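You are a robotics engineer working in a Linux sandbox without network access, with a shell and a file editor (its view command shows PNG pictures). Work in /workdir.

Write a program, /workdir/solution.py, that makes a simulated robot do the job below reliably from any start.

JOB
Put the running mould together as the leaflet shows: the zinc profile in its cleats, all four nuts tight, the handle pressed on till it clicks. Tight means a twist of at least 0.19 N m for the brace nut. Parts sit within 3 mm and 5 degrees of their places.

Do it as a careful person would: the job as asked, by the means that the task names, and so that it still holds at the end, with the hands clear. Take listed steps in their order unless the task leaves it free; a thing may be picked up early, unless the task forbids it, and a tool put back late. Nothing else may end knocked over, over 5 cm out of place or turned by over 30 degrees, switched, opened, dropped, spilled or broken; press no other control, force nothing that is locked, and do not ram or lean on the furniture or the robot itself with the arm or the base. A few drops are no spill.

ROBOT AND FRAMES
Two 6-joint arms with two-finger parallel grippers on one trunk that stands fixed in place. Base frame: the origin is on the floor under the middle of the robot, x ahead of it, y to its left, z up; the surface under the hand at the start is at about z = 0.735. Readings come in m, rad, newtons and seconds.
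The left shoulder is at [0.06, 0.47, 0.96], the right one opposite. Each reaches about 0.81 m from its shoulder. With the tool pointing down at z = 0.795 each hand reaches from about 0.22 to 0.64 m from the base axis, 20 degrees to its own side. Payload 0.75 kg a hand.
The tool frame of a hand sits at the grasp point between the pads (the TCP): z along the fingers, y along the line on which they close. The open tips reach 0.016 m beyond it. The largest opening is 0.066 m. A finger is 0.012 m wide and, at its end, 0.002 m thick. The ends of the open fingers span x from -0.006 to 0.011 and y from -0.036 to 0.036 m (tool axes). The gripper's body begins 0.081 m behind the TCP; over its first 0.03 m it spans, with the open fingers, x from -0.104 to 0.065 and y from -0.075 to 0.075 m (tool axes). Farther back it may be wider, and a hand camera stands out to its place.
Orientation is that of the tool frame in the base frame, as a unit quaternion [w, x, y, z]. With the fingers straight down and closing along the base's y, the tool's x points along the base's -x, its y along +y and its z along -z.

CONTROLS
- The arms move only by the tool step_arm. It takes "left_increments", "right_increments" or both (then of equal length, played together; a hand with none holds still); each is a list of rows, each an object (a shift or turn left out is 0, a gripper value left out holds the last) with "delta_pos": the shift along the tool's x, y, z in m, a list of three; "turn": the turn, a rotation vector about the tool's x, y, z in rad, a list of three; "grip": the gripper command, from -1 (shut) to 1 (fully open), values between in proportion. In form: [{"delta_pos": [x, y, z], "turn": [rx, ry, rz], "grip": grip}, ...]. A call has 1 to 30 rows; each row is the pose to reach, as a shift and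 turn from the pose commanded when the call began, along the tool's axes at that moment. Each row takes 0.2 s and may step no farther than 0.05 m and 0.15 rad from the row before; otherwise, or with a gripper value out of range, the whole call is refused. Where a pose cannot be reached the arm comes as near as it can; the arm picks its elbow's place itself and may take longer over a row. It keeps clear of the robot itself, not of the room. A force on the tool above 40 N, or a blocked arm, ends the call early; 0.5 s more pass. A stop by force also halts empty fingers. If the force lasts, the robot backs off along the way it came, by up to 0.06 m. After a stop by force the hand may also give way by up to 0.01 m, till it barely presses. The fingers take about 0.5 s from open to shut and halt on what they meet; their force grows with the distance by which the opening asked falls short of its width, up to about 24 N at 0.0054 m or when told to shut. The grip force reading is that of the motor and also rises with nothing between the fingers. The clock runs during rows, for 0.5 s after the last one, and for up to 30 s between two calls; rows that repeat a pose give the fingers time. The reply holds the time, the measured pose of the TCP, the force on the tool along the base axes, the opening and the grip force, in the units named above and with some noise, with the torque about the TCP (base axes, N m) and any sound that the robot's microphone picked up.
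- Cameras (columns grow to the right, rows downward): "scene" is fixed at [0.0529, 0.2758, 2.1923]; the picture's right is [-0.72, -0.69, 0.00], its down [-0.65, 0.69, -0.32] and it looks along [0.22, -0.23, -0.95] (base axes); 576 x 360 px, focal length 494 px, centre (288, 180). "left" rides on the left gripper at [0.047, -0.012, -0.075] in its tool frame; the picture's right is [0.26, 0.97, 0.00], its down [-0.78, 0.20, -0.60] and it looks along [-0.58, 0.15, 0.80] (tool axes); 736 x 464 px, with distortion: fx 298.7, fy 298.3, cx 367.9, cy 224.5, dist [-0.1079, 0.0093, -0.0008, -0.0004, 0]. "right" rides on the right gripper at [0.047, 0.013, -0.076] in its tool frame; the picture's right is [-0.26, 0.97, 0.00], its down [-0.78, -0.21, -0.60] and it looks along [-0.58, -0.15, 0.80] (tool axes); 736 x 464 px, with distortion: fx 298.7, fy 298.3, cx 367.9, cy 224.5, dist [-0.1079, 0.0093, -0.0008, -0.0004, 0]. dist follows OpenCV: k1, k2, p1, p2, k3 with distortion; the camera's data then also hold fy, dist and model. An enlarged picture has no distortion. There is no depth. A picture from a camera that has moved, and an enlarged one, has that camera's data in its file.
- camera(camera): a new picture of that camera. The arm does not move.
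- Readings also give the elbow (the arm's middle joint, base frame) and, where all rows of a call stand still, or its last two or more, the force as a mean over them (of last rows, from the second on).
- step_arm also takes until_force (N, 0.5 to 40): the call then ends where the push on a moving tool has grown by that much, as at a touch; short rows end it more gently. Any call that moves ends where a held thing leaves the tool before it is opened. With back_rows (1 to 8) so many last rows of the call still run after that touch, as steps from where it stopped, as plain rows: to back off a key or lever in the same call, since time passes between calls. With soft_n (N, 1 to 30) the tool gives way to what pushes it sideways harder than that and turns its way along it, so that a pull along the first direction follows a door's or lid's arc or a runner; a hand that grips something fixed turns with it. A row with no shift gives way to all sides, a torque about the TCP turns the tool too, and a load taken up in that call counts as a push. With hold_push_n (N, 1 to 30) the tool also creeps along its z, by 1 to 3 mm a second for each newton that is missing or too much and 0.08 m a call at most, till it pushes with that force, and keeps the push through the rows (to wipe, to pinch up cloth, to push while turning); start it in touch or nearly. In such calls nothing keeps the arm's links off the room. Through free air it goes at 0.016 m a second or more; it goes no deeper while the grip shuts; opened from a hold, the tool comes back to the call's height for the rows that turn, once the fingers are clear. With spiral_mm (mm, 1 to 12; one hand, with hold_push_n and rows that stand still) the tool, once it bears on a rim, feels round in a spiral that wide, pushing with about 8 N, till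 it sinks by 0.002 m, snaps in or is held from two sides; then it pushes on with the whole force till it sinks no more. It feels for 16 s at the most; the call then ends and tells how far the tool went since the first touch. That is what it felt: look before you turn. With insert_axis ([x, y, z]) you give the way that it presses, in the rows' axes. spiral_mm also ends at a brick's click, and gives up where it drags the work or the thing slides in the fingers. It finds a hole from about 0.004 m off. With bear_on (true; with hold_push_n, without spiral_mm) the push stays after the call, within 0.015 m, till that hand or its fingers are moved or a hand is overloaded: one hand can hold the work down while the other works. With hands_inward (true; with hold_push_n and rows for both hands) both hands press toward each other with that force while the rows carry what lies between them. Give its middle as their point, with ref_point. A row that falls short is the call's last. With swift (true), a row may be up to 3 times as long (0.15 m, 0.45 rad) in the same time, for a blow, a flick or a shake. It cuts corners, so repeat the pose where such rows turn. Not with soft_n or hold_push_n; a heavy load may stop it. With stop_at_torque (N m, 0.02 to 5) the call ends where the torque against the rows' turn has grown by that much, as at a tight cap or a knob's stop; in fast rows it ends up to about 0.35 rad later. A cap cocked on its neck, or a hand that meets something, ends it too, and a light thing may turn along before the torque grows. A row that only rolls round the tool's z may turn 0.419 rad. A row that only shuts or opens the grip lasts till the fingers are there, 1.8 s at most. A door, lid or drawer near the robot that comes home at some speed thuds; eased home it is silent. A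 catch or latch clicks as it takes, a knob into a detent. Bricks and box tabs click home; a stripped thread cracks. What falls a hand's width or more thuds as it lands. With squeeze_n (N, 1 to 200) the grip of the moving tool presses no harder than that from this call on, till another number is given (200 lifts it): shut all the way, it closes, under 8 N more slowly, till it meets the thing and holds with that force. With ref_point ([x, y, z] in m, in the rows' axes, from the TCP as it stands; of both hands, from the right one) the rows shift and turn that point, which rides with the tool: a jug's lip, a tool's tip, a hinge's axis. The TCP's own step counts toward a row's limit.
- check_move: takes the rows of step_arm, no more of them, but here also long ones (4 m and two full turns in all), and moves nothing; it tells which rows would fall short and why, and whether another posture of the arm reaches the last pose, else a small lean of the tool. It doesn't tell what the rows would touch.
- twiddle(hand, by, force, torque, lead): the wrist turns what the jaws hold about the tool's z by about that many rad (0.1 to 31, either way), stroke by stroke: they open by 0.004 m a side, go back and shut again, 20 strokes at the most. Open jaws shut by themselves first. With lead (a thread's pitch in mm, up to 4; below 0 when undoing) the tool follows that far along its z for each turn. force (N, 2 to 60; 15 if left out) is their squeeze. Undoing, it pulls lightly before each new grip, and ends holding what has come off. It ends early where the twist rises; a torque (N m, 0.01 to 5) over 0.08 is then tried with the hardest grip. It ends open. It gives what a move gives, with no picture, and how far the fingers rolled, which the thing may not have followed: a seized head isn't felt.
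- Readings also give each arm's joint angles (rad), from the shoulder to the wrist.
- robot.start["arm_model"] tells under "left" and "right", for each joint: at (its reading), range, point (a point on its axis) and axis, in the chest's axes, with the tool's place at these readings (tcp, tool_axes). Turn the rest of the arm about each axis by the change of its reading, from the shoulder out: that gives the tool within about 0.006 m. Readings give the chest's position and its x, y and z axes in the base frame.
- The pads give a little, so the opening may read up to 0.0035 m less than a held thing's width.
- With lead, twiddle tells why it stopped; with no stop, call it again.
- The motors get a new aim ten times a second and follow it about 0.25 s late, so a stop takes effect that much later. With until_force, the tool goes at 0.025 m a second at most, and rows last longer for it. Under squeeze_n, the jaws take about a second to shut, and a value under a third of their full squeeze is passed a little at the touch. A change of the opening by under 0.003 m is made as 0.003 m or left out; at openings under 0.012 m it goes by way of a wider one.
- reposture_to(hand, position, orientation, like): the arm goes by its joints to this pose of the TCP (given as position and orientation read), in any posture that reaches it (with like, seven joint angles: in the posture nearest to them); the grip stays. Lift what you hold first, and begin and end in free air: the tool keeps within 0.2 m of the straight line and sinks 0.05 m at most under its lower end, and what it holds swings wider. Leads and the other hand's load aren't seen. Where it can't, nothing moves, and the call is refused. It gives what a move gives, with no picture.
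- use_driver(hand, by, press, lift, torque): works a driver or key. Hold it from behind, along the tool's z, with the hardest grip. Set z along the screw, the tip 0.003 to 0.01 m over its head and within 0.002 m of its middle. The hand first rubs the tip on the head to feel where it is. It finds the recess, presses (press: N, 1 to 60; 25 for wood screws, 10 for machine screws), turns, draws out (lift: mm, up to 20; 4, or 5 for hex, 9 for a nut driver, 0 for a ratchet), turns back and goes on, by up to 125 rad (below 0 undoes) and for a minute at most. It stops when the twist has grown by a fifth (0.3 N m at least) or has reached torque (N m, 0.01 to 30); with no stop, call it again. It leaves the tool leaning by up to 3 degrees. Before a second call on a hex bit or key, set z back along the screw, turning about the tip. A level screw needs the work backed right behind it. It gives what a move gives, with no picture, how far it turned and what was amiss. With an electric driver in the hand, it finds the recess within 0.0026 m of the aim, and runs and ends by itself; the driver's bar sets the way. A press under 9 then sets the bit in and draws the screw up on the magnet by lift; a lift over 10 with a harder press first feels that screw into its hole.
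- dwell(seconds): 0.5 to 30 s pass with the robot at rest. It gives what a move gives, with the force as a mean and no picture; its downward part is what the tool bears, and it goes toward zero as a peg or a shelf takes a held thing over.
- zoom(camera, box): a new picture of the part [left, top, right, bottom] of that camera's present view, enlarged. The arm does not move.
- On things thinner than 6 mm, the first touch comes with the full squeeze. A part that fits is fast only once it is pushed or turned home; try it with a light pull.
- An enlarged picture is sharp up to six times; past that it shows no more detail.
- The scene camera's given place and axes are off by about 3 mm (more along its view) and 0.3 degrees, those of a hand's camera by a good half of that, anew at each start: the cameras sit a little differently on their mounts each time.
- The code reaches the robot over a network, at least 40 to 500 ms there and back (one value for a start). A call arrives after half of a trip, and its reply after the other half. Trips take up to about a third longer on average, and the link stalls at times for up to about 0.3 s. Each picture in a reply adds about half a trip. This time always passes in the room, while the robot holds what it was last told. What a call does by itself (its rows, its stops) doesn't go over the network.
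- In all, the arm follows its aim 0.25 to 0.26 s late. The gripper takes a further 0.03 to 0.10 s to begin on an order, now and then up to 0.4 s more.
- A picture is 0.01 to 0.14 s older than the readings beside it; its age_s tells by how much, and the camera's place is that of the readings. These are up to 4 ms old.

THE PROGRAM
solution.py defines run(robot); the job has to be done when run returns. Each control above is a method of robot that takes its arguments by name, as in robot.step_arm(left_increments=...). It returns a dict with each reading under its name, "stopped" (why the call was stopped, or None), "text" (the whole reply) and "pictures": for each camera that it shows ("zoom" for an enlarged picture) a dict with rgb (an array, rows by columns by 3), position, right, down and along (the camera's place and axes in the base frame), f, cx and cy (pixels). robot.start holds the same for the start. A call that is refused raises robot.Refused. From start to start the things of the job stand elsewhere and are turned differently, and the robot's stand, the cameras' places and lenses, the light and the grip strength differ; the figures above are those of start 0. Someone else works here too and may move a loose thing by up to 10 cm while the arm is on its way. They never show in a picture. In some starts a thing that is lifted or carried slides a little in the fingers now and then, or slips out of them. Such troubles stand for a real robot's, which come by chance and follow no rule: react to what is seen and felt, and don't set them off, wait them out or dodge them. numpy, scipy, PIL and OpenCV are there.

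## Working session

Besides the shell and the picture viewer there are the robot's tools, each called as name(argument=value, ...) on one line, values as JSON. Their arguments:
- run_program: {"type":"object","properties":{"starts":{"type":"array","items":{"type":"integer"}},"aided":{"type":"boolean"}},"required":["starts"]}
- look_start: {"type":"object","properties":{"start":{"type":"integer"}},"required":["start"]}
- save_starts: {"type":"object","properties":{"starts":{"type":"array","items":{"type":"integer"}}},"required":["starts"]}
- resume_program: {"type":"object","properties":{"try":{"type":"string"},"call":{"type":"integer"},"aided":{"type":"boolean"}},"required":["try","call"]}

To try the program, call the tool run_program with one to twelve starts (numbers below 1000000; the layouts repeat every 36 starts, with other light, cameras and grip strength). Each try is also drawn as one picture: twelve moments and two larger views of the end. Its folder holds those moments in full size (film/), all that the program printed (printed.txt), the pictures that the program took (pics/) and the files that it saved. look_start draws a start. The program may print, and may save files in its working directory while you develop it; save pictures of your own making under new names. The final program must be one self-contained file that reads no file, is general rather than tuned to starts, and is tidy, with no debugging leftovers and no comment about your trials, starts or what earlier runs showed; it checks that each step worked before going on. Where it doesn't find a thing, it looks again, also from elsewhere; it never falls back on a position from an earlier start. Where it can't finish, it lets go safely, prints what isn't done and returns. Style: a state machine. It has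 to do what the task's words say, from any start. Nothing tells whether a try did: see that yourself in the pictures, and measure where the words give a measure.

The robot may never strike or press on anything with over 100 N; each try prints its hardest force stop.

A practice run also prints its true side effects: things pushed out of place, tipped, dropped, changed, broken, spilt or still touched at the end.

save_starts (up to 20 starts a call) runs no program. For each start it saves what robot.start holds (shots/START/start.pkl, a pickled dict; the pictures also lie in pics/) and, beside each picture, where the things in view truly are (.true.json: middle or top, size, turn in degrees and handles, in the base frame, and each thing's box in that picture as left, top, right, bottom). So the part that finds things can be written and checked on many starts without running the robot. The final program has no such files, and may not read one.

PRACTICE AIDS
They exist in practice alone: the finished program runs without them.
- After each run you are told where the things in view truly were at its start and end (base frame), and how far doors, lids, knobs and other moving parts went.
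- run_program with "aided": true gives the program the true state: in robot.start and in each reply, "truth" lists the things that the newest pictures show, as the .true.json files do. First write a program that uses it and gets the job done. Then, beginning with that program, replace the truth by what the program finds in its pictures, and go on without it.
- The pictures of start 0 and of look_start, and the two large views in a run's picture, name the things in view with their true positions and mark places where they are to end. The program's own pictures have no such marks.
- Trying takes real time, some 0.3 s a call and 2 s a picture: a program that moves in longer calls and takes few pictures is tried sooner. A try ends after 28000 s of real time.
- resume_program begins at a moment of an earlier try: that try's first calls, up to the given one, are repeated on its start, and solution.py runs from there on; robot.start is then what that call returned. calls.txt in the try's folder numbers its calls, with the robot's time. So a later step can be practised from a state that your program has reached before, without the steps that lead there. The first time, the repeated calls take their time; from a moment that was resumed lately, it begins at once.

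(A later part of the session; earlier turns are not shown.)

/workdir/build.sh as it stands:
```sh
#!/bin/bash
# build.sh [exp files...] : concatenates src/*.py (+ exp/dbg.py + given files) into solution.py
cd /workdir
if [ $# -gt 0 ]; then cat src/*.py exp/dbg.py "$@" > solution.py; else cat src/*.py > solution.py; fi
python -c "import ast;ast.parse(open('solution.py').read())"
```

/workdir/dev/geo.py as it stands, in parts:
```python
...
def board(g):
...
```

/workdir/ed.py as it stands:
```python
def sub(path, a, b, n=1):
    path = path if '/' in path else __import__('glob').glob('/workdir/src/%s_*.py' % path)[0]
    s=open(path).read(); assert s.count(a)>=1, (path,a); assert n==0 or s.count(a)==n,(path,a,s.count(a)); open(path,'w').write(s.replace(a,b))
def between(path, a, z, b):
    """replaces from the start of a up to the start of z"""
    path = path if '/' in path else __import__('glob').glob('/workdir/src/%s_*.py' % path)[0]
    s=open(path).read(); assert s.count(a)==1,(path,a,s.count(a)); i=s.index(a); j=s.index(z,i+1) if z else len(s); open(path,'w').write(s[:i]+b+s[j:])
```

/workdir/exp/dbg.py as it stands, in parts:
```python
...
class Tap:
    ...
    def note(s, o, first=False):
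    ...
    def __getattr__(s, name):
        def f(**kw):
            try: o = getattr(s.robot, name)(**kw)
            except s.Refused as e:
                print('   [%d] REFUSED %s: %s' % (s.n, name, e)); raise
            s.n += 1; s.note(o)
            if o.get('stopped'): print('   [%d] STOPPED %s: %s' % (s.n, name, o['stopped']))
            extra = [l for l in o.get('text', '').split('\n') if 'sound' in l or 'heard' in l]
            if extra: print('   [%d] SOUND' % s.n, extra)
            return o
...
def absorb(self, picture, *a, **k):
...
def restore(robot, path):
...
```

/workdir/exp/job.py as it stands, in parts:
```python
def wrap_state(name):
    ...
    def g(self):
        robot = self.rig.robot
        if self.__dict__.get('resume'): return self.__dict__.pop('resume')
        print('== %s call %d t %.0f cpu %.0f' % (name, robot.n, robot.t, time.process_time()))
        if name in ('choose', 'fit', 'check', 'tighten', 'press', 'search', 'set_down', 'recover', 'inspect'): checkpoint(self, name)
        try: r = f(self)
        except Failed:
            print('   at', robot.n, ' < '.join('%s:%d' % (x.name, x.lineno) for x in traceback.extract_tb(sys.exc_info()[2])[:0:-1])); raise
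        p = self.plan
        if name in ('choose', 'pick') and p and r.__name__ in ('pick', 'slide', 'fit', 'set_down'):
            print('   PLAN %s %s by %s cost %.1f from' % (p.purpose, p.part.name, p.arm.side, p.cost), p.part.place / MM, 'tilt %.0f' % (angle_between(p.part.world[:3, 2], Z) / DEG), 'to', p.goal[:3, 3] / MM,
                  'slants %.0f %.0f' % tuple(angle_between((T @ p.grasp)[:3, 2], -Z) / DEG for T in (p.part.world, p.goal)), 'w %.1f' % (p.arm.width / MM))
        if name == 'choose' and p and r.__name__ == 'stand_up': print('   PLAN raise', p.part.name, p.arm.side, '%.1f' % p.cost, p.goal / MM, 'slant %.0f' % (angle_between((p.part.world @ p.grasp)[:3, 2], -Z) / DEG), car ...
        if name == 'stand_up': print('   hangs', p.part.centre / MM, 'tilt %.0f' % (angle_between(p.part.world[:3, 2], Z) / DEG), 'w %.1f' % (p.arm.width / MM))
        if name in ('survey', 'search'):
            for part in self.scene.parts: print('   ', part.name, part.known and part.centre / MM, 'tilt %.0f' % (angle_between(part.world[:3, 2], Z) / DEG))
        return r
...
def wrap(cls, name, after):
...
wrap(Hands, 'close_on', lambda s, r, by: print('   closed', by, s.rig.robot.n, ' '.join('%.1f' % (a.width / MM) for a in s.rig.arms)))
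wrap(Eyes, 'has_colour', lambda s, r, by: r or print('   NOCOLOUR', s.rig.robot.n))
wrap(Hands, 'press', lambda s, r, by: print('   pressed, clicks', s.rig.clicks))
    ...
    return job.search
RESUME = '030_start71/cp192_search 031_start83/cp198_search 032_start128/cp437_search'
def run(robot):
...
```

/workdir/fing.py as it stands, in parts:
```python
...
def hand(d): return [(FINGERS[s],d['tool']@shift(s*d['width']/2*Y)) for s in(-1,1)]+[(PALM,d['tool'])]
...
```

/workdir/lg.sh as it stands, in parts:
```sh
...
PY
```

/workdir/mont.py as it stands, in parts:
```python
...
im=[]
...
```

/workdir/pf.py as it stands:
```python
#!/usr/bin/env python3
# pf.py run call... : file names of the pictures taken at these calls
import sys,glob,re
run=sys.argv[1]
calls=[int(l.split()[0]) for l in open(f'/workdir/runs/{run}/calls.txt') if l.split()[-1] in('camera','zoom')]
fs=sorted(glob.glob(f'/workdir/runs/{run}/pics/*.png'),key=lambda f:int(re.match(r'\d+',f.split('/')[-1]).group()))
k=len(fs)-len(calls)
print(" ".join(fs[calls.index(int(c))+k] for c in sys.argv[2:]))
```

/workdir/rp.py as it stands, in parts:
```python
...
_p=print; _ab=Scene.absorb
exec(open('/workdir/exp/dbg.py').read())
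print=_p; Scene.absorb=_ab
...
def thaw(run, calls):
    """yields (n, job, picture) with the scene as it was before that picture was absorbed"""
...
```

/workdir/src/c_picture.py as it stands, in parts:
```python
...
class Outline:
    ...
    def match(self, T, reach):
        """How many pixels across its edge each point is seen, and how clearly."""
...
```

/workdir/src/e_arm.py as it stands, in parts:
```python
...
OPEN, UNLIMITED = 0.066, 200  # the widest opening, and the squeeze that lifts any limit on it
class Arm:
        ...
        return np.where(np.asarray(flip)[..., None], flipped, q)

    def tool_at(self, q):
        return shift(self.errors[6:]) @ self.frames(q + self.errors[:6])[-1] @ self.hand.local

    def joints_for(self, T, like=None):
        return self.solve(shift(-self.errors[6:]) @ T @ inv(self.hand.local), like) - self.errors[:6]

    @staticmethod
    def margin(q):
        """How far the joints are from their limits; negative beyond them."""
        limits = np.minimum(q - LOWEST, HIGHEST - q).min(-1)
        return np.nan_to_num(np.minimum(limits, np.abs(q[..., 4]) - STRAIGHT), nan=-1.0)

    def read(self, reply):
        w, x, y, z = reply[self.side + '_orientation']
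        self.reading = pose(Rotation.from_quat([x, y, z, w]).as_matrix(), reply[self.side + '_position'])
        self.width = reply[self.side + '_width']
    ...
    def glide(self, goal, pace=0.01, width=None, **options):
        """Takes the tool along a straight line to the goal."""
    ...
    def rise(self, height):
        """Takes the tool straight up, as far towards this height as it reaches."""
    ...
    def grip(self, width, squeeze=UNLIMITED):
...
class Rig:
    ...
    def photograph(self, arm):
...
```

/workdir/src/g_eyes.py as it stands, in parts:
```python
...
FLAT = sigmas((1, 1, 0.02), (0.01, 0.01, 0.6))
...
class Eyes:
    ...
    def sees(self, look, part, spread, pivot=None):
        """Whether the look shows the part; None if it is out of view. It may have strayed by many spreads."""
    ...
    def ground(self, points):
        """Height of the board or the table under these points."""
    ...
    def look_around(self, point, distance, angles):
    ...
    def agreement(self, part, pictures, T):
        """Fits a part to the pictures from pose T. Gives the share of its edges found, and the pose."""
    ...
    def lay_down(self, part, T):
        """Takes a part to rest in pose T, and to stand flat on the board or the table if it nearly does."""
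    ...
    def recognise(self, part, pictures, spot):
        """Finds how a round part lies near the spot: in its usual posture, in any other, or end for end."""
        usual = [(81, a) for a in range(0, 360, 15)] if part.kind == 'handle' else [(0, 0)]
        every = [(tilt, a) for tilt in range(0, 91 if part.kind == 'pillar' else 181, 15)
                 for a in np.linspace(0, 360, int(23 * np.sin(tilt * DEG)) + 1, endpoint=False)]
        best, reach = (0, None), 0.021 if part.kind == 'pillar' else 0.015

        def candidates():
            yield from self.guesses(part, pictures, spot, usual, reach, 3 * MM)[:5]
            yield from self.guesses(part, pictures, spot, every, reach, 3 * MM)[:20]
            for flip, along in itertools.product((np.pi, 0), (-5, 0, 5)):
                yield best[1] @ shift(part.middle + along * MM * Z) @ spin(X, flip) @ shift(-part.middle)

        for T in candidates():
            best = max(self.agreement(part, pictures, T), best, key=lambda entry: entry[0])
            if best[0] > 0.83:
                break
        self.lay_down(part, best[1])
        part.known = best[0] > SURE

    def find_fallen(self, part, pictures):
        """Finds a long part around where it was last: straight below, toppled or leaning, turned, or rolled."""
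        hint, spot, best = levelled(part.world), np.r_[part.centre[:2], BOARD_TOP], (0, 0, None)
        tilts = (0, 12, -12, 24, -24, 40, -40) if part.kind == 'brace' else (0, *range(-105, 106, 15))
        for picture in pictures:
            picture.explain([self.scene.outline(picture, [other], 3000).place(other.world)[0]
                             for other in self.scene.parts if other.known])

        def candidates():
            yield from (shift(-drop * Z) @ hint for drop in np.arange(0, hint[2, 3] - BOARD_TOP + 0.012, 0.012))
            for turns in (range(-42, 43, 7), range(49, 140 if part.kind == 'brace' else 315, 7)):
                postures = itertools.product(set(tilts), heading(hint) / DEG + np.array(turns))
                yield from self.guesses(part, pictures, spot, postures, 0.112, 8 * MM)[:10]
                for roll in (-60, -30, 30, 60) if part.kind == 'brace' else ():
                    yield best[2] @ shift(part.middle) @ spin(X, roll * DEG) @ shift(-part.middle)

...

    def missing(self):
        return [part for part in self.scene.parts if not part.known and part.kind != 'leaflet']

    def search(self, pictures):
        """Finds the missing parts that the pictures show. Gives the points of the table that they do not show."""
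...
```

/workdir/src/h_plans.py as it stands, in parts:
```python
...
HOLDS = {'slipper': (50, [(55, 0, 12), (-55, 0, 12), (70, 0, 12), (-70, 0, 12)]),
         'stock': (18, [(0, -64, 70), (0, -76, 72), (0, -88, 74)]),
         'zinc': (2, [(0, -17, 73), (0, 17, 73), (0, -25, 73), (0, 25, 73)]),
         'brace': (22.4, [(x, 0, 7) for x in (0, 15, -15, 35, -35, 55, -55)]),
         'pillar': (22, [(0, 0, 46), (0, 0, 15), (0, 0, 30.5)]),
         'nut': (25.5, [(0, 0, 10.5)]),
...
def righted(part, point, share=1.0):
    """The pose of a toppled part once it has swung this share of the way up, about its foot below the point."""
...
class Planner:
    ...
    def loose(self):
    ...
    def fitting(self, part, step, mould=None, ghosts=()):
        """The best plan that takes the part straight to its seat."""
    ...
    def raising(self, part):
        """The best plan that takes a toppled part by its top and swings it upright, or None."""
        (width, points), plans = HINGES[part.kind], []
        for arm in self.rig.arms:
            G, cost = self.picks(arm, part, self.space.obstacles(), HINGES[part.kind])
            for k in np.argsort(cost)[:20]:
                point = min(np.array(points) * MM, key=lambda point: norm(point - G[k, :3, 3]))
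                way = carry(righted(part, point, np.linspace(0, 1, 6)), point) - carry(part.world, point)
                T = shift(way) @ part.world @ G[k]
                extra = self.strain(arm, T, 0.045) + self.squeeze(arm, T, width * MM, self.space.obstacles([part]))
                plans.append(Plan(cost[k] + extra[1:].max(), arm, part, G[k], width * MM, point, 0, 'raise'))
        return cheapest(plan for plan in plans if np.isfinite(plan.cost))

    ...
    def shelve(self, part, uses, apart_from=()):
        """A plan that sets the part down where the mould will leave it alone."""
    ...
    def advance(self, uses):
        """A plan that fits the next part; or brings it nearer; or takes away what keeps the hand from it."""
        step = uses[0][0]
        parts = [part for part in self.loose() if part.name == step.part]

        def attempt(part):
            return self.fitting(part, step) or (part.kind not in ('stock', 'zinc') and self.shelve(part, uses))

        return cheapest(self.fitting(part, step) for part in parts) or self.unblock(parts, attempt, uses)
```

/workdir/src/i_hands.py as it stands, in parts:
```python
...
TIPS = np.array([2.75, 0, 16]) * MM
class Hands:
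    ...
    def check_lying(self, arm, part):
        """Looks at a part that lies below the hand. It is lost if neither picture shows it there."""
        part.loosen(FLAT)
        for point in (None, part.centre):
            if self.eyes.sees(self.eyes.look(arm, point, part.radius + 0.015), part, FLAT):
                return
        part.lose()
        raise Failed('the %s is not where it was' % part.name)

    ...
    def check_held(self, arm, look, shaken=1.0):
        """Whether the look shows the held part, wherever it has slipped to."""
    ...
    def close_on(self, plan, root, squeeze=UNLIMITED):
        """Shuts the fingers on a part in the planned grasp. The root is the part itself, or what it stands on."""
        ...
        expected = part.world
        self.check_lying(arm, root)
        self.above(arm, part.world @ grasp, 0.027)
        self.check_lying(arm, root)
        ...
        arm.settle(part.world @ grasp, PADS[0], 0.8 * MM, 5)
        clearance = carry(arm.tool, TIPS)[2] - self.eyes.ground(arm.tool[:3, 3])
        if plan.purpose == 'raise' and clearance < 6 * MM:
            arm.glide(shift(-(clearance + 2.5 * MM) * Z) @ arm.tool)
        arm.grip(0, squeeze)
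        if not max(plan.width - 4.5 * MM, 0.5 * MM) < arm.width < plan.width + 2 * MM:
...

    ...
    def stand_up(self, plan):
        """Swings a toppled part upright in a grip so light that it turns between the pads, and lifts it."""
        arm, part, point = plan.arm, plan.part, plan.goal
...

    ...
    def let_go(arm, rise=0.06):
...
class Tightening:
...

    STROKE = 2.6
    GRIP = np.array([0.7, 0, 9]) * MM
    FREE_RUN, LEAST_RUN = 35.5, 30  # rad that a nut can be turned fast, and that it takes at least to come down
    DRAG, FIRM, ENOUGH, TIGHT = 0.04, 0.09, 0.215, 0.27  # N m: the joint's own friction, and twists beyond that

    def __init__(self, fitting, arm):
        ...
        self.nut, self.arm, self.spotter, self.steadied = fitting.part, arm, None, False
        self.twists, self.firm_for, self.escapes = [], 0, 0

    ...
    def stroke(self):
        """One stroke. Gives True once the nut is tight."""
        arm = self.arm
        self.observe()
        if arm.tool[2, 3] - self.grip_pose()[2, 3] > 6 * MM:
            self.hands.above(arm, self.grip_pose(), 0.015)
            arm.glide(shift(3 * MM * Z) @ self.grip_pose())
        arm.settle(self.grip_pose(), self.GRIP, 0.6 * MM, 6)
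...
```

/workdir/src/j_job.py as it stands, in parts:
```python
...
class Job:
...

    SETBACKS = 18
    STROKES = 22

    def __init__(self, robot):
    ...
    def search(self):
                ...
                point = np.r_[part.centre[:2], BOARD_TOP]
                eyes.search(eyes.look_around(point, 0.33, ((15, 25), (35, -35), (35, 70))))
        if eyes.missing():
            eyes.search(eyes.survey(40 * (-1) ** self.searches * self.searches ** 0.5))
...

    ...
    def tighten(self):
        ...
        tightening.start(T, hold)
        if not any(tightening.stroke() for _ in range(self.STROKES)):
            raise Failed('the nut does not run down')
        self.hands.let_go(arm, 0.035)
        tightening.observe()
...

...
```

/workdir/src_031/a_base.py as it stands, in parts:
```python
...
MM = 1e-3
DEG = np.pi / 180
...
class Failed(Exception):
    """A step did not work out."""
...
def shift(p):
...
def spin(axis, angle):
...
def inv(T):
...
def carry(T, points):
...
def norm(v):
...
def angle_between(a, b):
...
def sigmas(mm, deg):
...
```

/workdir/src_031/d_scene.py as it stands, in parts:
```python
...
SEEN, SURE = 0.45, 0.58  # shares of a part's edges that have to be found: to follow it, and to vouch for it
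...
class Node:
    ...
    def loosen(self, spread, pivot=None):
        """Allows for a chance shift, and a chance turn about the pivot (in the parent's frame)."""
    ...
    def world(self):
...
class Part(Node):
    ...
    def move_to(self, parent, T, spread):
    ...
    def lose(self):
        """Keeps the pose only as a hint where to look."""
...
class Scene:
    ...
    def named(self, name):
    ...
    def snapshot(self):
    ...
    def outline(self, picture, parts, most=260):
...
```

```bash
cd /workdir && cp -r src src_035 && python - <<'E'
from ed import *
sub('g', '''        self.lay_down(part, best[1])
        part.known = best[0] > SURE
''', '''        self.lay_down(part, best[1])
        part.known = best[0] > SURE
        if part.known and part.kind == 'nut':
            self.turns_over(part, pictures, 0)

    def turns_over(self, nut, pictures, margin):
        """Takes a nut to lie with its collar the other way, if that accounts for more edges. Gives whether it does."""
        before, middle, choices = self.scene.snapshot(), np.array(HOLDS['nut'][1][0]) * MM, []
        for T in nut.world @ shift(middle) @ spin(X, [0, np.pi]) @ shift(-middle):
            share, T = self.agreement(nut, pictures, T)
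            count = sum(len(self.scene.outline(picture, [nut], 2000)) for picture in pictures)
            choices.append(((2 * share - 1) * count, T))
            self.scene.restore(before)
        turned = choices[1][0] > max(choices[0][0], 0) * (1 + margin) + 30 * margin
        if turned:
            self.lay_down(nut, choices[1][1])
        return turned
''')
sub('i', '''        """Looks at a part that lies below the hand. It is lost if neither picture shows it there."""
        part.loosen(FLAT)
        for point in (None, part.centre):
            if self.eyes.sees(self.eyes.look(arm, point, part.radius + 0.015), part, FLAT):
                return
''', '''        """Gives a picture that shows a part below the hand. It is lost if there is none."""
        part.loosen(FLAT)
        for point in (None, part.centre):
            look = self.eyes.look(arm, point, part.radius + 0.015)
            if self.eyes.sees(look, part, FLAT):
                return look[0]
''')
sub('i', '''        self.check_lying(arm, root)
        strayed''', '''        picture = self.check_lying(arm, root)
        if part.kind == 'nut' and self.eyes.turns_over(part, [picture], 0.3):
            raise Failed('the nut lies the other way up')
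        strayed''')
between('i', '''        """Swings a toppled part upright in a grip''', '''    @staticmethod
    def take(''', '''        """Swings a toppled part upright in a grip so light that it turns between the pads.

        The stock is then set on its feet. The zinc profile, which cannot stand, is lifted.
        """
        arm, part, point = plan.arm, plan.part, plan.goal
        self.close_on(plan, part, 7)
        poses = righted(part, point, np.linspace(0, 1, 9))
        hinge, arm.load_width = carry(inv(arm.tool) @ part.world, point), arm.width
        for T, tool in zip(poses[1:], shift(carry(poses[1:], point) - carry(part.world, point)) @ arm.tool):
            arm.glide(tool)
            part.move_to(arm.hand, shift(carry(arm.tool, hinge) - carry(T, point)) @ T, sigmas(1.5, 2))
        if part.kind == 'stock':
            part.lose()
            arm.glide(shift(-12 * MM * Z) @ arm.tool, until_force=10)
            return self.let_go(arm)
        arm.grip(0)
        arm.rise(0.045)
        part.loosen(sigmas(0, (0, 8, 0)), hinge)
        if self.check_held(arm, self.eyes.look(arm)) is False:
            raise Failed('the %s does not hang upright' % part.name)

''')
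sub('i', '''    FREE_RUN, LEAST_RUN = 35.5, 30  # rad that a nut can be turned fast, and that it takes at least to come down
''', '''    FREE_RUN, LEAST_RUN, LONGEST_RUN = 35.5, 30, 70  # rad that a nut is turned fast, and that it may take to come down
''')
between('j', '''        if not any(tightening.stroke()''', '''        self.hands.let_go(arm, 0.035)''', '''        while not tightening.stroke():
            if self.fitting.turned > tightening.LONGEST_RUN:
                nut.step = self.fitting = None
                nut.lose()
                raise Failed('the nut does not take the thread')
''')
sub('j', "    STROKES = 22\n", "")
sub('i', '''        """One stroke. Gives True once the nut is tight."""
        arm = self.arm
''', '''        """One stroke. Gives True once the nut is tight."""
        arm = self.arm
        self.strokes += 1
        if self.strokes > self.MOST_STROKES:
            raise Failed('the nut does not run down')
''')
sub('i', "    STROKE = 2.6\n", "    STROKE, MOST_STROKES = 2.6, 16\n")
sub('i', "self.twists, self.firm_for, self.escapes = [], 0, 0", "self.twists, self.firm_for, self.escapes, self.strokes = [], 0, 0, 0")
sub('h', '''        """A plan that fits the next part; or brings it nearer; or takes away what keeps the hand from it."""
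        step = uses[0][0]
        parts = [part for part in self.loose() if part.name == step.part]
''', '''        """A plan that fits the next part; or brings it nearer; or takes away what is in the way of either."""
        step = uses[0][0]
        seats = carry(step.seats(self.scene)[0], step.keys)
        for part in self.loose():
            if part.round and norm(part.centre - seats).min() < part.radius + 0.012:
                return self.shelve(part, uses)
        parts = [part for part in self.loose() if part.name == step.part]
''')
sub('j', '''                eyes.search(eyes.look_around(point, 0.33, ((15, 25), (35, -35), (35, 70))))
''', '''                pictures = eyes.look_around(point, 0.33, ((15, 25), (35, -35), (35, 70)))
                eyes.search(pictures)
                if eyes.lose_knocked([other for other in self.planner.loose() if other is not part], pictures):
                    eyes.search(pictures)
''')
sub('g', '''    def missing(self):''', '''    def lose_knocked(self, parts, pictures):
        """Loses those of the parts that are in plain view of several pictures, yet show in none. Gives them."""
        knocked = []
        for part in (part for part in parts if not part.held and not part.riders):
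            plain = [picture for picture in pictures if len(self.scene.outline(picture, [part])) > 30]
            if len(plain) > 1 and not any(self.sees((one, {part: 0}), part, FLAT) for one in plain):
                part.lose()
                knocked.append(part)
        return knocked

    def missing(self):''')
sub('exp/dbg.py', "            s.n += 1; s.note(o)\n", "            s.n += 1; s.note(o); s.made = s.__dict__.get('made', 0) + 1\n            if s.made > MOST_CALLS: raise RuntimeError('too many calls')\n")
sub('exp/job.py', "RESUME = '030", "MOST_CALLS = 260\nRESUME = '030")
E
cat > /tmp/flip2.py <<'E'
import sys,re; A=sys.argv[1:]
exec(open('/workdir/rp.py').read())
for run in A:
    L=open(f'/workdir/runs/{run}/log.txt').read().split('\n'); calls=[]; nut=False; last=None
    for l in L:
        if l.startswith('   PLAN'): nut=' nut ' in l
        m=re.match(r'\s+pic (\d+)',l)
        if m: last=int(m.group(1))
        if l.startswith('   closed pick') and nut: calls.append(last)
    out=[]
    for n,job,p in thaw(run,calls):
        sc=job.scene; sc.absorb(p); part=min((q for q in sc.parts if q.kind=='nut' and q.known),key=lambda q:norm(q.centre-p.arm.tool[:3,3]))
        log=[]; ag=job.eyes.agreement
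        def spy(part,pics,T):
            s,T=ag(part,pics,T); log.append((2*s-1)*len(sc.outline(p,[part],2000))); return s,T
        job.eyes.agreement=spy; t=angle_between(part.world[:3,2],Z)/DEG
        r=job.eyes.turns_over(part,[p],.3); del job.eyes.agreement
        out.append('t%.0f %.0f/%.0f%s'%(t,*log,' FLIP' if r else ''))
    print(run[1:],' | '.join(out),flush=True)
E
(OMP_NUM_THREADS=1 python /tmp/flip2.py $(cd runs; ls -d 031_*) > /tmp/f1.out 2>&1 &  OMP_NUM_THREADS=1 python /tmp/flip2.py 035_start71 $(cd runs; ls -d 032_*) > /tmp/f2.out 2>&1; wait); cat /tmp/f1.out /tmp/f2.out
```

```text
31_start105 t0 123/64
31_start76 t0 130/70 | t0 124/34 | t1 112/56 | t0 130/61 | t2 104/63 | t44 76/50
31_start79 t0 39/51 | t0 106/13 | t0 74/46 | t0 105/81 | t1 87/78
31_start81 t1 86/74 | t1 110/64 | t0 117/61 | t1 130/47
31_start82 t0 84/46 | t1 108/73 | t0 111/68 | t0 110/66
31_start83 
31_start85 t0 88/71 | t1 85/50 | t2 91/41 | t1 116/53 | t0 101/90
31_start86 t0 127/55 | t0 102/46 | t0 124/30 | t1 105/70 | t1 124/34 | t1 126/71
31_start87 t0 128/58 | t1 105/105 | t0 115/70 | t0 96/42
31_start88 t0 96/62 | t0 120/75 | t0 102/0 | t0 93/37 | t1 126/84 | t48 103/-7
31_start89 t0 76/61 | t0 102/71 | t0 124/49 | t1 126/36
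31_start90 t0 85/55 | t2 110/50 | t1 102/24 | t1 138/58 | t92 112/33
35_start71 t0 122/53 | t0 126/18 | t0 120/46 | t91 90/166 FLIP
32_start113 t0 108/61 | t58 120/137 | t1 121/34 | t1 108/68 | t0 126/28 | t1 80/-10
32_start127 t0 117/85 | t1 85/53 | t0 114/56 | t0 102/33
32_start128 t0 90/72
32_start129 t0 111/59 | t0 110/72 | t1 103/51 | t0 96/44 | t0 86/69 | t0 141/30
32_start130 t0 104/32 | t0 112/53 | t1 120/36 | t1 103/50 | t0 86/62 | t0 101/11
32_start131 t0 124/47 | t1 73/31 | t1 91/37 | t0 106/42 | t1 124/80
32_start133 t0 121/54 | t0 123/41 | t1 107/15 | t0 433/274
32_start134 t1 111/48 | t1 120/28 | t0 126/78 | t0 89/8
32_start137 t0 118/63 | t0 135/40 | t1 94/65 | t1 86/52 | t1 108/29 | t0 128/53
32_start138 
32_start141 t0 105/56 | t0 120/27 | t1 129/14 | t1 97/52 | t52 75/62 | t90 138/44
32_start143 t0 127/67 | t0 103/42 | t1 92/70 | t0 96/27 | t0 125/86 | t89 86/12 | t90 135/69
```

```bash
cd /workdir && python - <<'E'
from ed import *
sub('i', "turns_over(part, [picture], 0.3)", "turns_over(part, [picture], 0.4)")
E
./build.sh exp/job.py; (OMP_NUM_THREADS=1 timeout 1500 python /tmp/rc.py 0 all > /tmp/rc.out 2>&1 &)
```

```text
(no output)
```

resume_program(try="031_start83", call=198, aided=true)

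```text
start 83: the program ran to its end; ended at 562 s after 75 calls; force stops 0; side effects: none; picture: runs/036_start83/film.png
truly, at the start (base frame, m): stock middle [0.536, -0.41, 0.797], turned -90.0 degrees; zinc profile middle [0.456, -0.385, 0.795], turned -90.0 degrees; pillar middle [0.355, 0.355, 0.774], turned 90.0 degrees; long brace middle [0.545, 0.21, 0.757], turned -89.0 degrees; pillar middle [0.475, 0.096, 0.774], turned -161.0 degrees; short brace middle [0.485, 0.21, 0.757], turned -92.0 degrees; brace nut middle [0.488, 0.341, 0.752], turned 8.0 degrees; brace nut middle [0.297, -0.104, 0.752], turned 80.0 degrees; brace nut middle [0.34, -0.293, 0.752], turned -167.0 degrees; brace nut middle [0.458, -0.147, 0.752], turned 74.0 degrees; red handle middle [0.546, -0.252, 0.758], turned -17.0 degrees; slipper middle [0.445, -0.02, 0.797], turned -90.0 degrees; running mould work board middle [0.45, -0.09, 0.749], turned -90.0 degrees
truly, at the end (base frame, m): stock middle [0.363, -0.01, 0.797], turned -90.0 degrees; zinc profile middle [0.426, -0.416, 0.759], turned -103.0 degrees; pillar middle [0.355, 0.355, 0.774], turned 90.0 degrees; long brace middle [0.545, 0.21, 0.757], turned -89.0 degrees; pillar middle [0.291, 0.279, 0.774], turned -58.0 degrees; short brace middle [0.485, 0.21, 0.757], turned -92.0 degrees; brace nut middle [0.488, 0.341, 0.752], turned 8.0 degrees; brace nut middle [0.297, -0.104, 0.752], turned 80.0 degrees; brace nut middle [0.34, -0.293, 0.752], turned -167.0 degrees; brace nut middle [0.458, -0.147, 0.752], turned 74.0 degrees; red handle middle [0.546, -0.251, 0.758], turned -17.0 degrees
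Setback in stand_up: the fingers did not get hold of the zinc
Setback in stand_up: the fingers did not get hold of the zinc
Setback in stand_up: the fingers did not get hold of the zinc
Setback in stand_up: the fingers did not get hold of the zinc
Setback in stand_up: the fingers did not get hold of the zinc
There is no way to get on with the zinc profile in its cleats
Not done: the zinc profile in its cleats
```

```bash
cd /workdir; ./lg.sh 036_start83 198 300 2 | grep -v "NEWPLACE\|^ [a-z ]* \[" | cut -c1-170 | head -50; cat /tmp/rc.out; ls runs/036_start83/o0* | xargs -n1 basename | tr '\n' ' '
```

```text
== search call 198 t 392 cpu 0
 pic 201 r f298 boar:0.60 slip:0.80 stoc:0.88 shor:1.00 nut:0.89 nut:0.92 nut:0.82
 pic 203 r f298 boar:0.67 leaf:0.97 hand:0.91
 pic 205 r f298 boar:0.58 leaf:0.70 hand:0.94 nut:0.99
== choose call 205 t 405 cpu 22
 PLAN raise zinc right 6.7 [ 0. 52. 92.] slant 33 [ 2.5 0. 18.5]
== stand_up call 205 t 405 cpu 23
 pic 208 r f298 boar:0.99 leaf:0.23 zinc:0.98 hand:0.74 nut:0.89 nut:0.82
 pic 210 r f298 boar:0.99 leaf:0.23 zinc:0.96 hand:0.77 nut:0.82 nut:0.83
 at 216 close_on:2077 < g:2828 < stand_up:2093 < stand_up:2561
Setback in stand_up: the fingers did not get hold of the zinc
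== recover call 216 t 447 cpu 23
== choose call 219 t 453 cpu 23
 PLAN raise zinc right 7.0 [ 0. 52. 92.] slant 34 [ 2.5 0. 18.5]
== stand_up call 219 t 453 cpu 24
 pic 222 r f298 boar:0.99 slip:1.00 leaf:0.23 zinc:0.97 hand:0.75 nut:0.87 nut:0.85
 pic 224 r f298 boar:0.99 leaf:0.04 zinc:0.97 hand:0.69 nut:0.77 nut:0.79
 at 229 close_on:2077 < g:2828 < stand_up:2093 < stand_up:2561
Setback in stand_up: the fingers did not get hold of the zinc
== recover call 229 t 469 cpu 24
== choose call 231 t 473 cpu 24
 PLAN raise zinc right 7.1 [ 0. 52. 92.] slant 34 [ 2.5 0. 18.5]
== stand_up call 231 t 473 cpu 25
 pic 235 r f298 boar:0.93 leaf:1.00 zinc:0.92 hand:0.72
 pic 237 r f298 boar:0.88 leaf:1.00 zinc:0.79
 at 244 close_on:2077 < g:2828 < stand_up:2093 < stand_up:2561
Setback in stand_up: the fingers did not get hold of the zinc
== recover call 244 t 499 cpu 25
== choose call 246 t 503 cpu 25
 PLAN raise zinc right 9.2 [ 0. 52. 92.] slant 34 [ 2.5 0. 18.5]
== stand_up call 246 t 503 cpu 26
 pic 250 r f298 boar:0.98 leaf:1.00 zinc:0.96 hand:0.82 nut:0.88 nut:0.81
 pic 252 r f298 boar:0.98 leaf:1.00 zinc:0.96 hand:0.85 nut:0.77 nut:0.74
 at 257 close_on:2077 < g:2828 < stand_up:2093 < stand_up:2561
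Setback in stand_up: the fingers did not get hold of the zinc
== recover call 257 t 526 cpu 27
== choose call 259 t 531 cpu 27
 PLAN raise zinc right 9.9 [ 0. 52. 92.] slant 34 [ 2.5 0. 18.5]
== stand_up call 259 t 531 cpu 27
 pic 262 r f298 boar:0.99 slip:0.88 leaf:0.96 zinc:0.97 hand:0.77 nut:0.85 nut:0.88
 pic 264 r f298 boar:0.98 leaf:1.00 zinc:0.96 hand:0.84 nut:0.76 nut:0.78
 at 268 close_on:2077 < g:2828 < stand_up:2093 < stand_up:2561
Setback in stand_up: the fingers did not get hold of the zinc
== recover call 268 t 545 cpu 28
== choose call 270 t 550 cpu 28
There is no way to get on with the zinc profile in its cleats
== give_up call 270 t 550 cpu 28
Not done: the zinc profile in its cleats
Not done: a pillar on the far stud
Not done: a pillar on the near stud
start38 pillar 0 t0 d1 1.00/1.00 1s
start38 handle 80 t81 d1 0.88/0.82 1s
start38 nut 0 t0 d1 0.87/0.84 1s
start38 pillar 0 t0 d1 1.00/0.94 1s
start38 nut 0 t0 d1 0.87/0.92 1s
start38 nut 0 t0 d2 0.86/0.94 1s
start38 nut 0 t0 d1 0.83/0.90 1s
start41 nut 0 t0 d1 0.85/0.88 1s
start41 pillar 0 t0 d0 1.00/0.98 1s
start41 nut 0 t0 d0 0.86/0.88 1s
start41 handle 81 t81 d2 0.97/0.97 1s
start41 nut 57 t58 d1 0.88/0.89 5s
start41 pillar 0 t0 d0 1.00/0.99 1s
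start41 nut 0 t0 d1 0.92/0.92 1s
start44 pillar 90 t90 d1 0.98/0.97 3s
start44 nut 0 t0 d1 0.87/0.85 1s
start44 nut 0 t0 d1 0.90/0.87 1s
start44 nut 0 t0 d1 0.91/0.88 1s
start44 nut 0 t0 d2 0.90/0.82 1s
start44 handle 79 t81 d1 0.99/0.98 1s
start44 pillar 0 t0 d0 0.99/0.93 1s
start54 nut 0 t0 d1 0.88/0.87 1s
start54 pillar 0 t0 d1 1.00/1.00 0s
start54 handle 79 t81 d1 0.99/0.98 1s
start54 nut 0 t0 d1 0.88/0.88 1s
start54 nut 0 t0 d1 0.87/0.87 1s
start54 nut 48 t89 d5 0.82/0.92 6s
start54 pillar 0 t0 d0 1.00/1.00 1s
start60 handle 81 t81 d0 1.00/0.98 1s
start60 nut 0 t0 d0 0.82/0.85 1s
start60 nut 0 t0 d1 0.84/0.77 1s
start60 nut 0 t0 d1 0.82/0.83 1s
start60 pillar 0 t0 d0 1.00/1.00 1s
start60 pillar 0 t0 d1 1.00/0.98 1s
start60 nut 0 t0 d2 0.86/0.86 1s
start64 handle 81 t81 d1 1.00/0.95 1s
start64 pillar 90 t89 d2 1.00/0.67 3s
start64 nut 0 t0 d1 0.93/0.85 1s
start64 nut 0 t0 d0 0.90/0.88 1s
start64 nut 0 t0 d2 0.87/0.89 1s
start64 pillar 0 t0 d1 1.00/1.00 0s
start64 nut 0 t0 d1 0.93/0.90 1s
start67 nut 0 t0 d1 0.93/0.76 1s
start67 handle 80 t80 d0 0.98/0.99 1s
start67 nut 0 t0 d2 0.86/0.86 1s
start67 nut 0 t0 d1 0.90/0.87 1s
start67 pillar 0 t0 d0 1.00/0.99 0s
start67 pillar 0 t0 d0 1.00/1.00 1s
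start67 nut 53 t53 d0 0.95/0.91 4s
start69 handle 81 t81 d1 0.98/0.97 1s
start69 nut 0 t0 d1 0.87/0.88 1s
start69 pillar 0 t0 d1 1.00/0.85 1s
start69 nut 0 t0 d1 0.89/0.92 1s
start69 nut 52 t52 d1 0.82/0.89 5s
start69 nut 0 t0 d1 0.91/0.85 1s
start69 pillar 0 t0 d0 1.00/0.95 1s
start70 nut 0 t0 d1 0.82/0.88 4s
start70 handle 81 t81 d0 0.97/0.99 1s
start70 nut 0 t0 d1 0.90/0.71 1s
start70 pillar 0 t0 d1 1.00/1.00 1s
start70 nut 0 t0 d1 0.90/0.87 1s
start70 nut 4 t0 d1 0.83/0.85 8s
start70 pillar 0 t0 d0 1.00/1.00 0s
start71 handle 80 t81 d0 0.97/0.92 1s
start71 nut 0 t0 d2 0.85/0.84 1s
start71 nut 0 t0 d0 0.85/0.88 1s
start71 nut 90 t89 d5 0.88/0.78 5s
start71 nut 0 t0 d2 0.88/0.81 1s
start71 pillar 0 t0 d1 1.00/1.00 0s
start71 pillar 0 t0 d0 1.00/1.00 1s
o0201.jpg o0203.jpg o0205.jpg o0208.jpg o0210.jpg o0222.jpg o0224.jpg o0235.jpg o0237.jpg o0250.jpg o0252.jpg o0262.jpg o0264.jpg 
```

```bash
cd /workdir && R=runs/036_start83; python mont.py m.png 3 0.6 0 $R/o0203.jpg $R/o0210.jpg $R/o0224.jpg $R/o0237.jpg $R/o0252.jpg $R/o0264.jpg; python - <<'E'
import sys; exec(open('/workdir/rp.py').read())
for n,job,p in thaw('036_start83',[210,224,237,252,264]):
    z=job.scene.named('zinc'); job.scene.absorb(p)
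    print(n, carry(z.world,np.array([(0,52,101.6),(0,40,92),(0,65,92),(0,0,0),(0,-66,79)])*MM).T.round(4).tolist()[2], 'tilt %.0f'%(angle_between(z.world[:3,2],Z)/DEG), carry(inv(job.eyes.board.world),carry(z.world,np.array((0,52,92))*MM))/MM)
E
```

```text
210 [0.7473, 0.7493, 0.7514, 0.7748, 0.7445] tilt 108 [ -48.5 -263.5    6. ]
224 [0.7471, 0.7491, 0.7512, 0.7749, 0.7446] tilt 108 [ -49.7 -264.7    5.7]
237 [0.7467, 0.7488, 0.7507, 0.7746, 0.7447] tilt 108 [ -53.5 -265.9    5.4]
252 [0.7465, 0.7486, 0.7505, 0.7745, 0.7445] tilt 108 [ -51.5 -265.5    5.2]
264 [0.7463, 0.7485, 0.7504, 0.7745, 0.7444] tilt 108 [ -51.4 -265.5    5. ]
```

View /workdir/m.png

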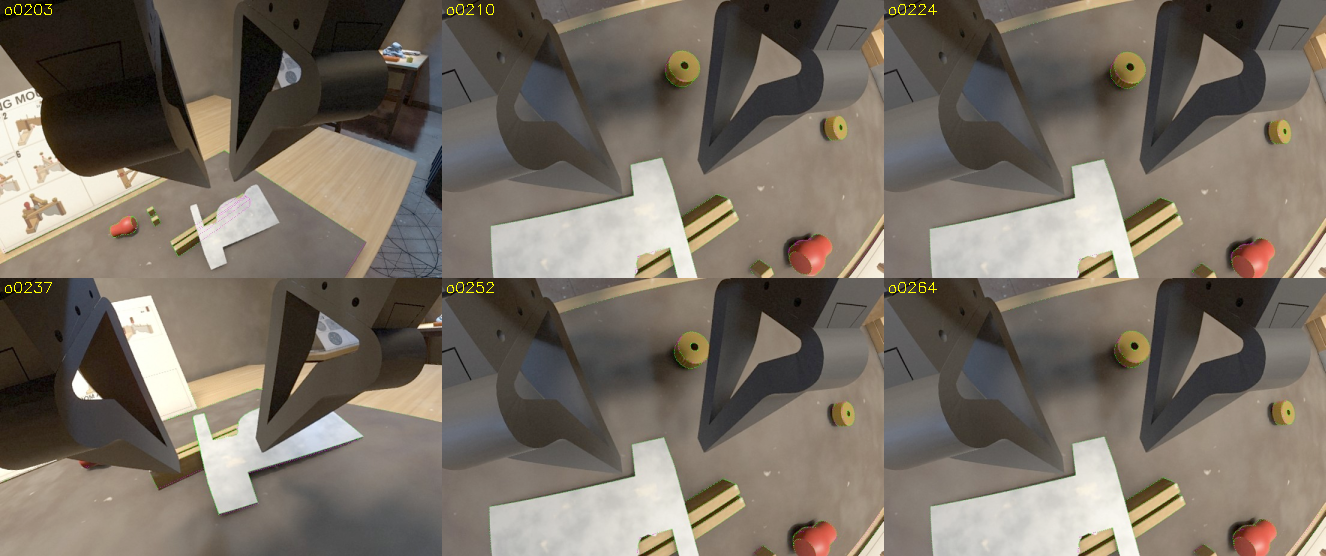

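```bash
cd /workdir && python - <<'E'
from ed import *
sub('i', '''        clearance = carry(arm.tool, TIPS)[2] - self.eyes.ground(arm.tool[:3, 3])
        if plan.purpose == 'raise' and clearance < 6 * MM:
            arm.glide(shift(-(clearance + 2.5 * MM) * Z) @ arm.tool)
''', '''        if plan.purpose == 'raise' and carry(inv(grasp), plan.goal)[2] > TIPS[2]:
            clearance = carry(arm.tool, TIPS)[2] - self.eyes.ground(arm.tool[:3, 3])
            arm.glide(shift(-min(clearance + 2.5 * MM, 0.011) * Z) @ arm.tool)
''')
sub('exp/job.py', "wrap(Eyes, 'has_colour'", "wrap(Arm, 'grip', lambda s, r, by: s.squeeze < 100 and print('   light grip', s.rig.robot.n, 'w %.1f' % (s.width / MM), 'tips', carry(s.tool, TIPS) / MM, 'f', s.force))\nwrap(Eyes, 'has_colour'")
sub('exp/job.py', "MOST_CALLS = 260", "MOST_CALLS = 150")
E
./build.sh exp/job.py
```

```text
(no output)
```

resume_program(try="031_start83", call=198, aided=true)

```text
start 83: the program ran to its end; ended at 748 s after 151 calls; force stops 0; side effects: none; picture: runs/037_start83/film.png
truly, at the start (base frame, m): stock middle [0.536, -0.41, 0.797], turned -90.0 degrees; zinc profile middle [0.456, -0.385, 0.795], turned -90.0 degrees; pillar middle [0.355, 0.355, 0.774], turned 90.0 degrees; long brace middle [0.545, 0.21, 0.757], turned -89.0 degrees; pillar middle [0.475, 0.096, 0.774], turned -161.0 degrees; short brace middle [0.485, 0.21, 0.757], turned -92.0 degrees; brace nut middle [0.488, 0.341, 0.752], turned 8.0 degrees; brace nut middle [0.297, -0.104, 0.752], turned 80.0 degrees; brace nut middle [0.34, -0.293, 0.752], turned -167.0 degrees; brace nut middle [0.458, -0.147, 0.752], turned 74.0 degrees; red handle middle [0.546, -0.252, 0.758], turned -17.0 degrees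; slipper middle [0.445, -0.02, 0.797], turned -90.0 degrees; running mould work board middle [0.45, -0.09, 0.749], turned -90.0 degrees
truly, at the end (base frame, m): stock middle [0.363, -0.01, 0.797], turned -90.0 degrees; zinc profile middle [0.451, -0.403, 0.765], turned -133.0 degrees; pillar middle [0.355, 0.355, 0.774], turned 90.0 degrees; long brace middle [0.545, 0.21, 0.757], turned -89.0 degrees; pillar middle [0.291, 0.279, 0.774], turned -58.0 degrees; short brace middle [0.485, 0.21, 0.757], turned -92.0 degrees; brace nut middle [0.488, 0.341, 0.752], turned 8.0 degrees; brace nut middle [0.297, -0.104, 0.752], turned 80.0 degrees; brace nut middle [0.341, -0.293, 0.752], turned -167.0 degrees; brace nut middle [0.458, -0.147, 0.752], turned 74.0 degrees; red handle middle [0.546, -0.251, 0.758], turned -16.0 degrees; running mould work board middle [0.45, -0.09, 0.749], turned -90.0 degrees; leaflet middle [0.753, -0.202, 0.868], turned -91.0 degrees; slipper middle [0.367, 0.059, 0.797], turned -90.0 degrees
Setback in stand_up: the zinc slipped out of the fingers
Setback in stand_up: the fingers did not get hold of the zinc
Setback in stand_up: the fingers did not get hold of the zinc
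Setback in stand_up: the fingers did not get hold of the zinc
Setback in stand_up: the fingers did not get hold of the zinc
Setback in stand_up: the fingers did not get hold of the zinc
Setback in stand_up: the fingers did not get hold of the zinc
Setback in stand_up: the fingers did not get hold of the zinc
Setback in stand_up: the fingers did not get hold of the zinc
Setback in stand_up: the fingers did not get hold of the zinc
CRASH 18, in glide
    return self.follow(path, 2 * pace, width, **options)
           ~~~~~~~~~~~^^^^^^^^^^^^^^^^^^^^^^^^^^^^^^^^^^
  File "solution.py", line 809, in follow
    return self.send(aims + aims[-1:], width, **options)
           ~~~~~~~~~^^^^^^^^^^^^^^^^^^^^^^^^^^^^^^^^^^^^
  File "solution.py", line 763, in send
    reply = self.rig.call('step_arm', **{self.side + '_increments': rows}, **options)
  File "solution.py", line 880, in call
    reply = getattr(self.robot, control)(**arguments)
  File "solution.py", line 2735, in f
    if s.made > MOST_CALLS: raise RuntimeError('too many calls')
                            ^^^^^^^^^^^^^^^^^^^^^^^^^^^^^^^^^^^^
RuntimeError: too many calls
```

```bash
cd /workdir; ./lg.sh 037_start83 198 400 1 | grep -v "^ [a-z ]* \[\|^== rec\|^== cho\|^Setb\|^ at" | cut -c1-170 | grep -v "NEWPLACE [^z]" | head -60
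```

```text
== search call 198 t 392 cpu 0
 [201] NEWPLACE zinc profile [ 428. -414. 759.] -104.0 108
 PLAN raise zinc right 6.7 [ 0. 52. 92.] slant 33 [ 2.5 0. 18.5]
== stand_up call 205 t 405 cpu 25
 light grip 218 w 26.6 tips [ 408.4 -351.7 747.2] f [-3.9 -4.1 13. ]
 closed stand_up 218 45.6 26.6
 [224] STOPPED step_arm: stopped in row 5 (right hand): the held thing left the tool; the commanded pose is now the measured one
== search call 227 t 469 cpu 26
 [230] NEWPLACE zinc profile [ 450. -403. 765.] -133.0 90
 PLAN raise zinc right 2.1 [ 0. 52. 92.] slant 30 [ 2.5 0. 12.5]
== stand_up call 234 t 485 cpu 45
 light grip 243 w 37.0 tips [ 460.2 -334.8 762.8] f [-4.5 -2.4 8. ]
 PLAN raise zinc right 2.2 [ 0. 52. 92.] slant 30 [ 2.5 0. 12.5]
== stand_up call 245 t 529 cpu 46
 light grip 255 w 41.0 tips [ 456.7 -336.8 760.3] f [-7.5 -1.9 6.4]
 PLAN raise zinc right 2.9 [ 0. 52. 92.] slant 38 [ 2.5 0. 12.5]
== stand_up call 257 t 558 cpu 48
 light grip 269 w 40.1 tips [ 460.9 -337.1 761.6] f [3.1 1.8 3.3]
 PLAN raise zinc right 2.5 [ 0. 52. 92.] slant 30 [ 2.5 0. 12.5]
== stand_up call 271 t 587 cpu 49
 light grip 280 w 39.1 tips [ 460.1 -336.7 761.4] f [-4.9 -2. 7.4]
 PLAN raise zinc right 2.5 [ 0. 52. 92.] slant 30 [ 2.5 0. 12.5]
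== stand_up call 282 t 614 cpu 50
 light grip 294 w 38.4 tips [ 460.3 -338.8 761.5] f [-2.6 -2.5 6.3]
 PLAN raise zinc right 3.0 [ 0. 52. 92.] slant 30 [ 2.5 0. 12.5]
== stand_up call 296 t 644 cpu 51
 light grip 306 w 38.6 tips [ 459.9 -338. 761.3] f [-4.6 -1.8 8.1]
 PLAN raise zinc right 2.7 [ 0. 52. 92.] slant 30 [ 2.5 0. 12.5]
== stand_up call 308 t 667 cpu 52
 light grip 319 w 39.6 tips [ 457. -335.3 761.6] f [-11.5 -2.6 5.4]
 PLAN raise zinc right 3.6 [ 0. 52. 92.] slant 30 [ 2.5 0. 12.5]
== stand_up call 321 t 697 cpu 53
 light grip 333 w 42.5 tips [ 457.1 -334.2 760.7] f [-3.6 -1.4 3.7]
 PLAN raise zinc right 3.7 [ 0. 52. 92.] slant 30 [ 2.5 0. 12.5]
== stand_up call 335 t 722 cpu 54
 light grip 347 w 38.4 tips [ 456.9 -335.5 762.1] f [-5.2 -3.3 7.4]
CRASH 18, in glide
 return self.follow(path, 2 * pace, width, **options)
 ~~~~~~~~~~~^^^^^^^^^^^^^^^^^^^^^^^^^^^^^^^^^^
 File "solution.py", line 809, in follow
 return self.send(aims + aims[-1:], width, **options)
 ~~~~~~~~~^^^^^^^^^^^^^^^^^^^^^^^^^^^^^^^^^^^^
 File "solution.py", line 763, in send
 reply = self.rig.call('step_arm', **{self.side + '_increments': rows}, **options)
 File "solution.py", line 880, in call
 reply = getattr(self.robot, control)(**arguments)
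 File "solution.py", line 2735, in f
 if s.made > MOST_CALLS: raise RuntimeError('too many calls')
 ^^^^^^^^^^^^^^^^^^^^^^^^^^^^^^^^^^^^
RuntimeError: too many calls

END call 349 t 748 cpu 55 mem 207
```

```bash
cd /workdir && python - <<'E'
from ed import *
sub('i', '''            clearance = carry(arm.tool, TIPS)[2] - self.eyes.ground(arm.tool[:3, 3])
            arm.glide(shift(-min(clearance + 2.5 * MM, 0.011) * Z) @ arm.tool)
''', '''            above = (carry(arm.tool, TIPS) - carry(part.world, plan.goal))[2]
            arm.glide(shift(-(above + 3.5 * MM) * Z) @ arm.tool)
''')
sub('i', "self.close_on(plan, part, 7)", "self.close_on(plan, part, 7 if part.kind == 'stock' else UNLIMITED)")
sub('i', "        arm.grip(0)\n        arm.rise(0.045)\n        part.loosen(sigmas(0, (0, 8, 0)), hinge)", "        arm.rise(0.045)\n        part.loosen(sigmas(0, (0, 8, 0)), hinge)")
sub('h', "extra[1:].max()", "extra.max()")
sub('exp/job.py', "s.squeeze < 100 and print('   light grip'", "by == 'close_on' and print('   grip'")
sub('exp/job.py', "MOST_CALLS = 150", "MOST_CALLS = 90")
sub('exp/job.py', "032_start128/cp437_search'", "032_start128/cp437_search 034_start0/cp152_zinc 034_start7/cp153_zinc 034_start27/cp167_zinc 034_start12/cp152_zinc'")
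sub('exp/job.py', "        if name == 'stand_up': print(", "        if name == 'stand_up':\n            self.rig.photograph(self.rig.overhead); print('   TRUE', [(t['centre'], t['yaw'], t['tilt']) for t in robot.truth if p.part.name in t['name']])\n        if name == 'stand_up': print(")
E
./build.sh exp/job.py
```

```text
(no output)
```

resume_program(try="031_start83", call=198, aided=true)

```text
start 83: the program ran to its end; ended at 477 s after 32 calls; force stops 0; side effects: none; picture: runs/038_start83/film.png
truly, at the start (base frame, m): stock middle [0.536, -0.41, 0.797], turned -90.0 degrees; zinc profile middle [0.456, -0.385, 0.795], turned -90.0 degrees; pillar middle [0.355, 0.355, 0.774], turned 90.0 degrees; long brace middle [0.545, 0.21, 0.757], turned -89.0 degrees; pillar middle [0.475, 0.096, 0.774], turned -161.0 degrees; short brace middle [0.485, 0.21, 0.757], turned -92.0 degrees; brace nut middle [0.488, 0.341, 0.752], turned 8.0 degrees; brace nut middle [0.297, -0.104, 0.752], turned 80.0 degrees; brace nut middle [0.34, -0.293, 0.752], turned -167.0 degrees; brace nut middle [0.458, -0.147, 0.752], turned 74.0 degrees; red handle middle [0.546, -0.252, 0.758], turned -17.0 degrees; slipper middle [0.445, -0.02, 0.797], turned -90.0 degrees; running mould work board middle [0.45, -0.09, 0.749], turned -90.0 degrees
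truly, at the end (base frame, m): stock middle [0.363, -0.01, 0.797], turned -90.0 degrees; zinc profile middle [0.447, -0.418, 0.765], turned -107.0 degrees; pillar middle [0.355, 0.355, 0.774], turned 90.0 degrees; long brace middle [0.545, 0.21, 0.757], turned -89.0 degrees; pillar middle [0.291, 0.279, 0.774], turned -58.0 degrees; short brace middle [0.485, 0.21, 0.757], turned -92.0 degrees; brace nut middle [0.488, 0.341, 0.752], turned 8.0 degrees; brace nut middle [0.297, -0.104, 0.752], turned 80.0 degrees; brace nut middle [0.34, -0.293, 0.752], turned -167.0 degrees; brace nut middle [0.458, -0.147, 0.752], turned 74.0 degrees; red handle middle [0.546, -0.251, 0.758], turned -17.0 degrees
Setback in stand_up: the fingers did not get hold of the zinc
Setback in stand_up: the zinc has moved
There is no way to get on with the zinc profile in its cleats
Not done: the zinc profile in its cleats
```

```bash
cd /workdir; ./lg.sh 038_start83 198 400 1 | grep -v "^ [a-z ]* \[\|^== rec\|^== cho\|^Setb\|^ at\|^Not" | cut -c1-170 | grep -v "NEWPLACE [^z]" | head -60;  R=runs/038_start83; python mont.py m.png 2 0.8 0 $(ls $R/o0*.jpg | tail -2)
```

```text
== search call 198 t 392 cpu 0
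 [201] NEWPLACE zinc profile [ 428. -414. 759.] -104.0 108
 PLAN raise zinc right 7.0 [ 0. 52. 92.] slant 33 [ 2.5 0. 18.5]
== stand_up call 205 t 406 cpu 23
 grip 217 w 0.0 tips [ 405.6 -352.5 747. ] f [-2.1 -1.7 4.5]
 PLAN raise zinc right 7.6 [ 0. 52. 92.] slant 34 [ 2.5 0. 18.5]
== stand_up call 220 t 453 cpu 24
There is no way to get on with the zinc profile in its cleats
== give_up call 228 t 467 cpu 27
END call 230 t 477 cpu 27 mem 210
```

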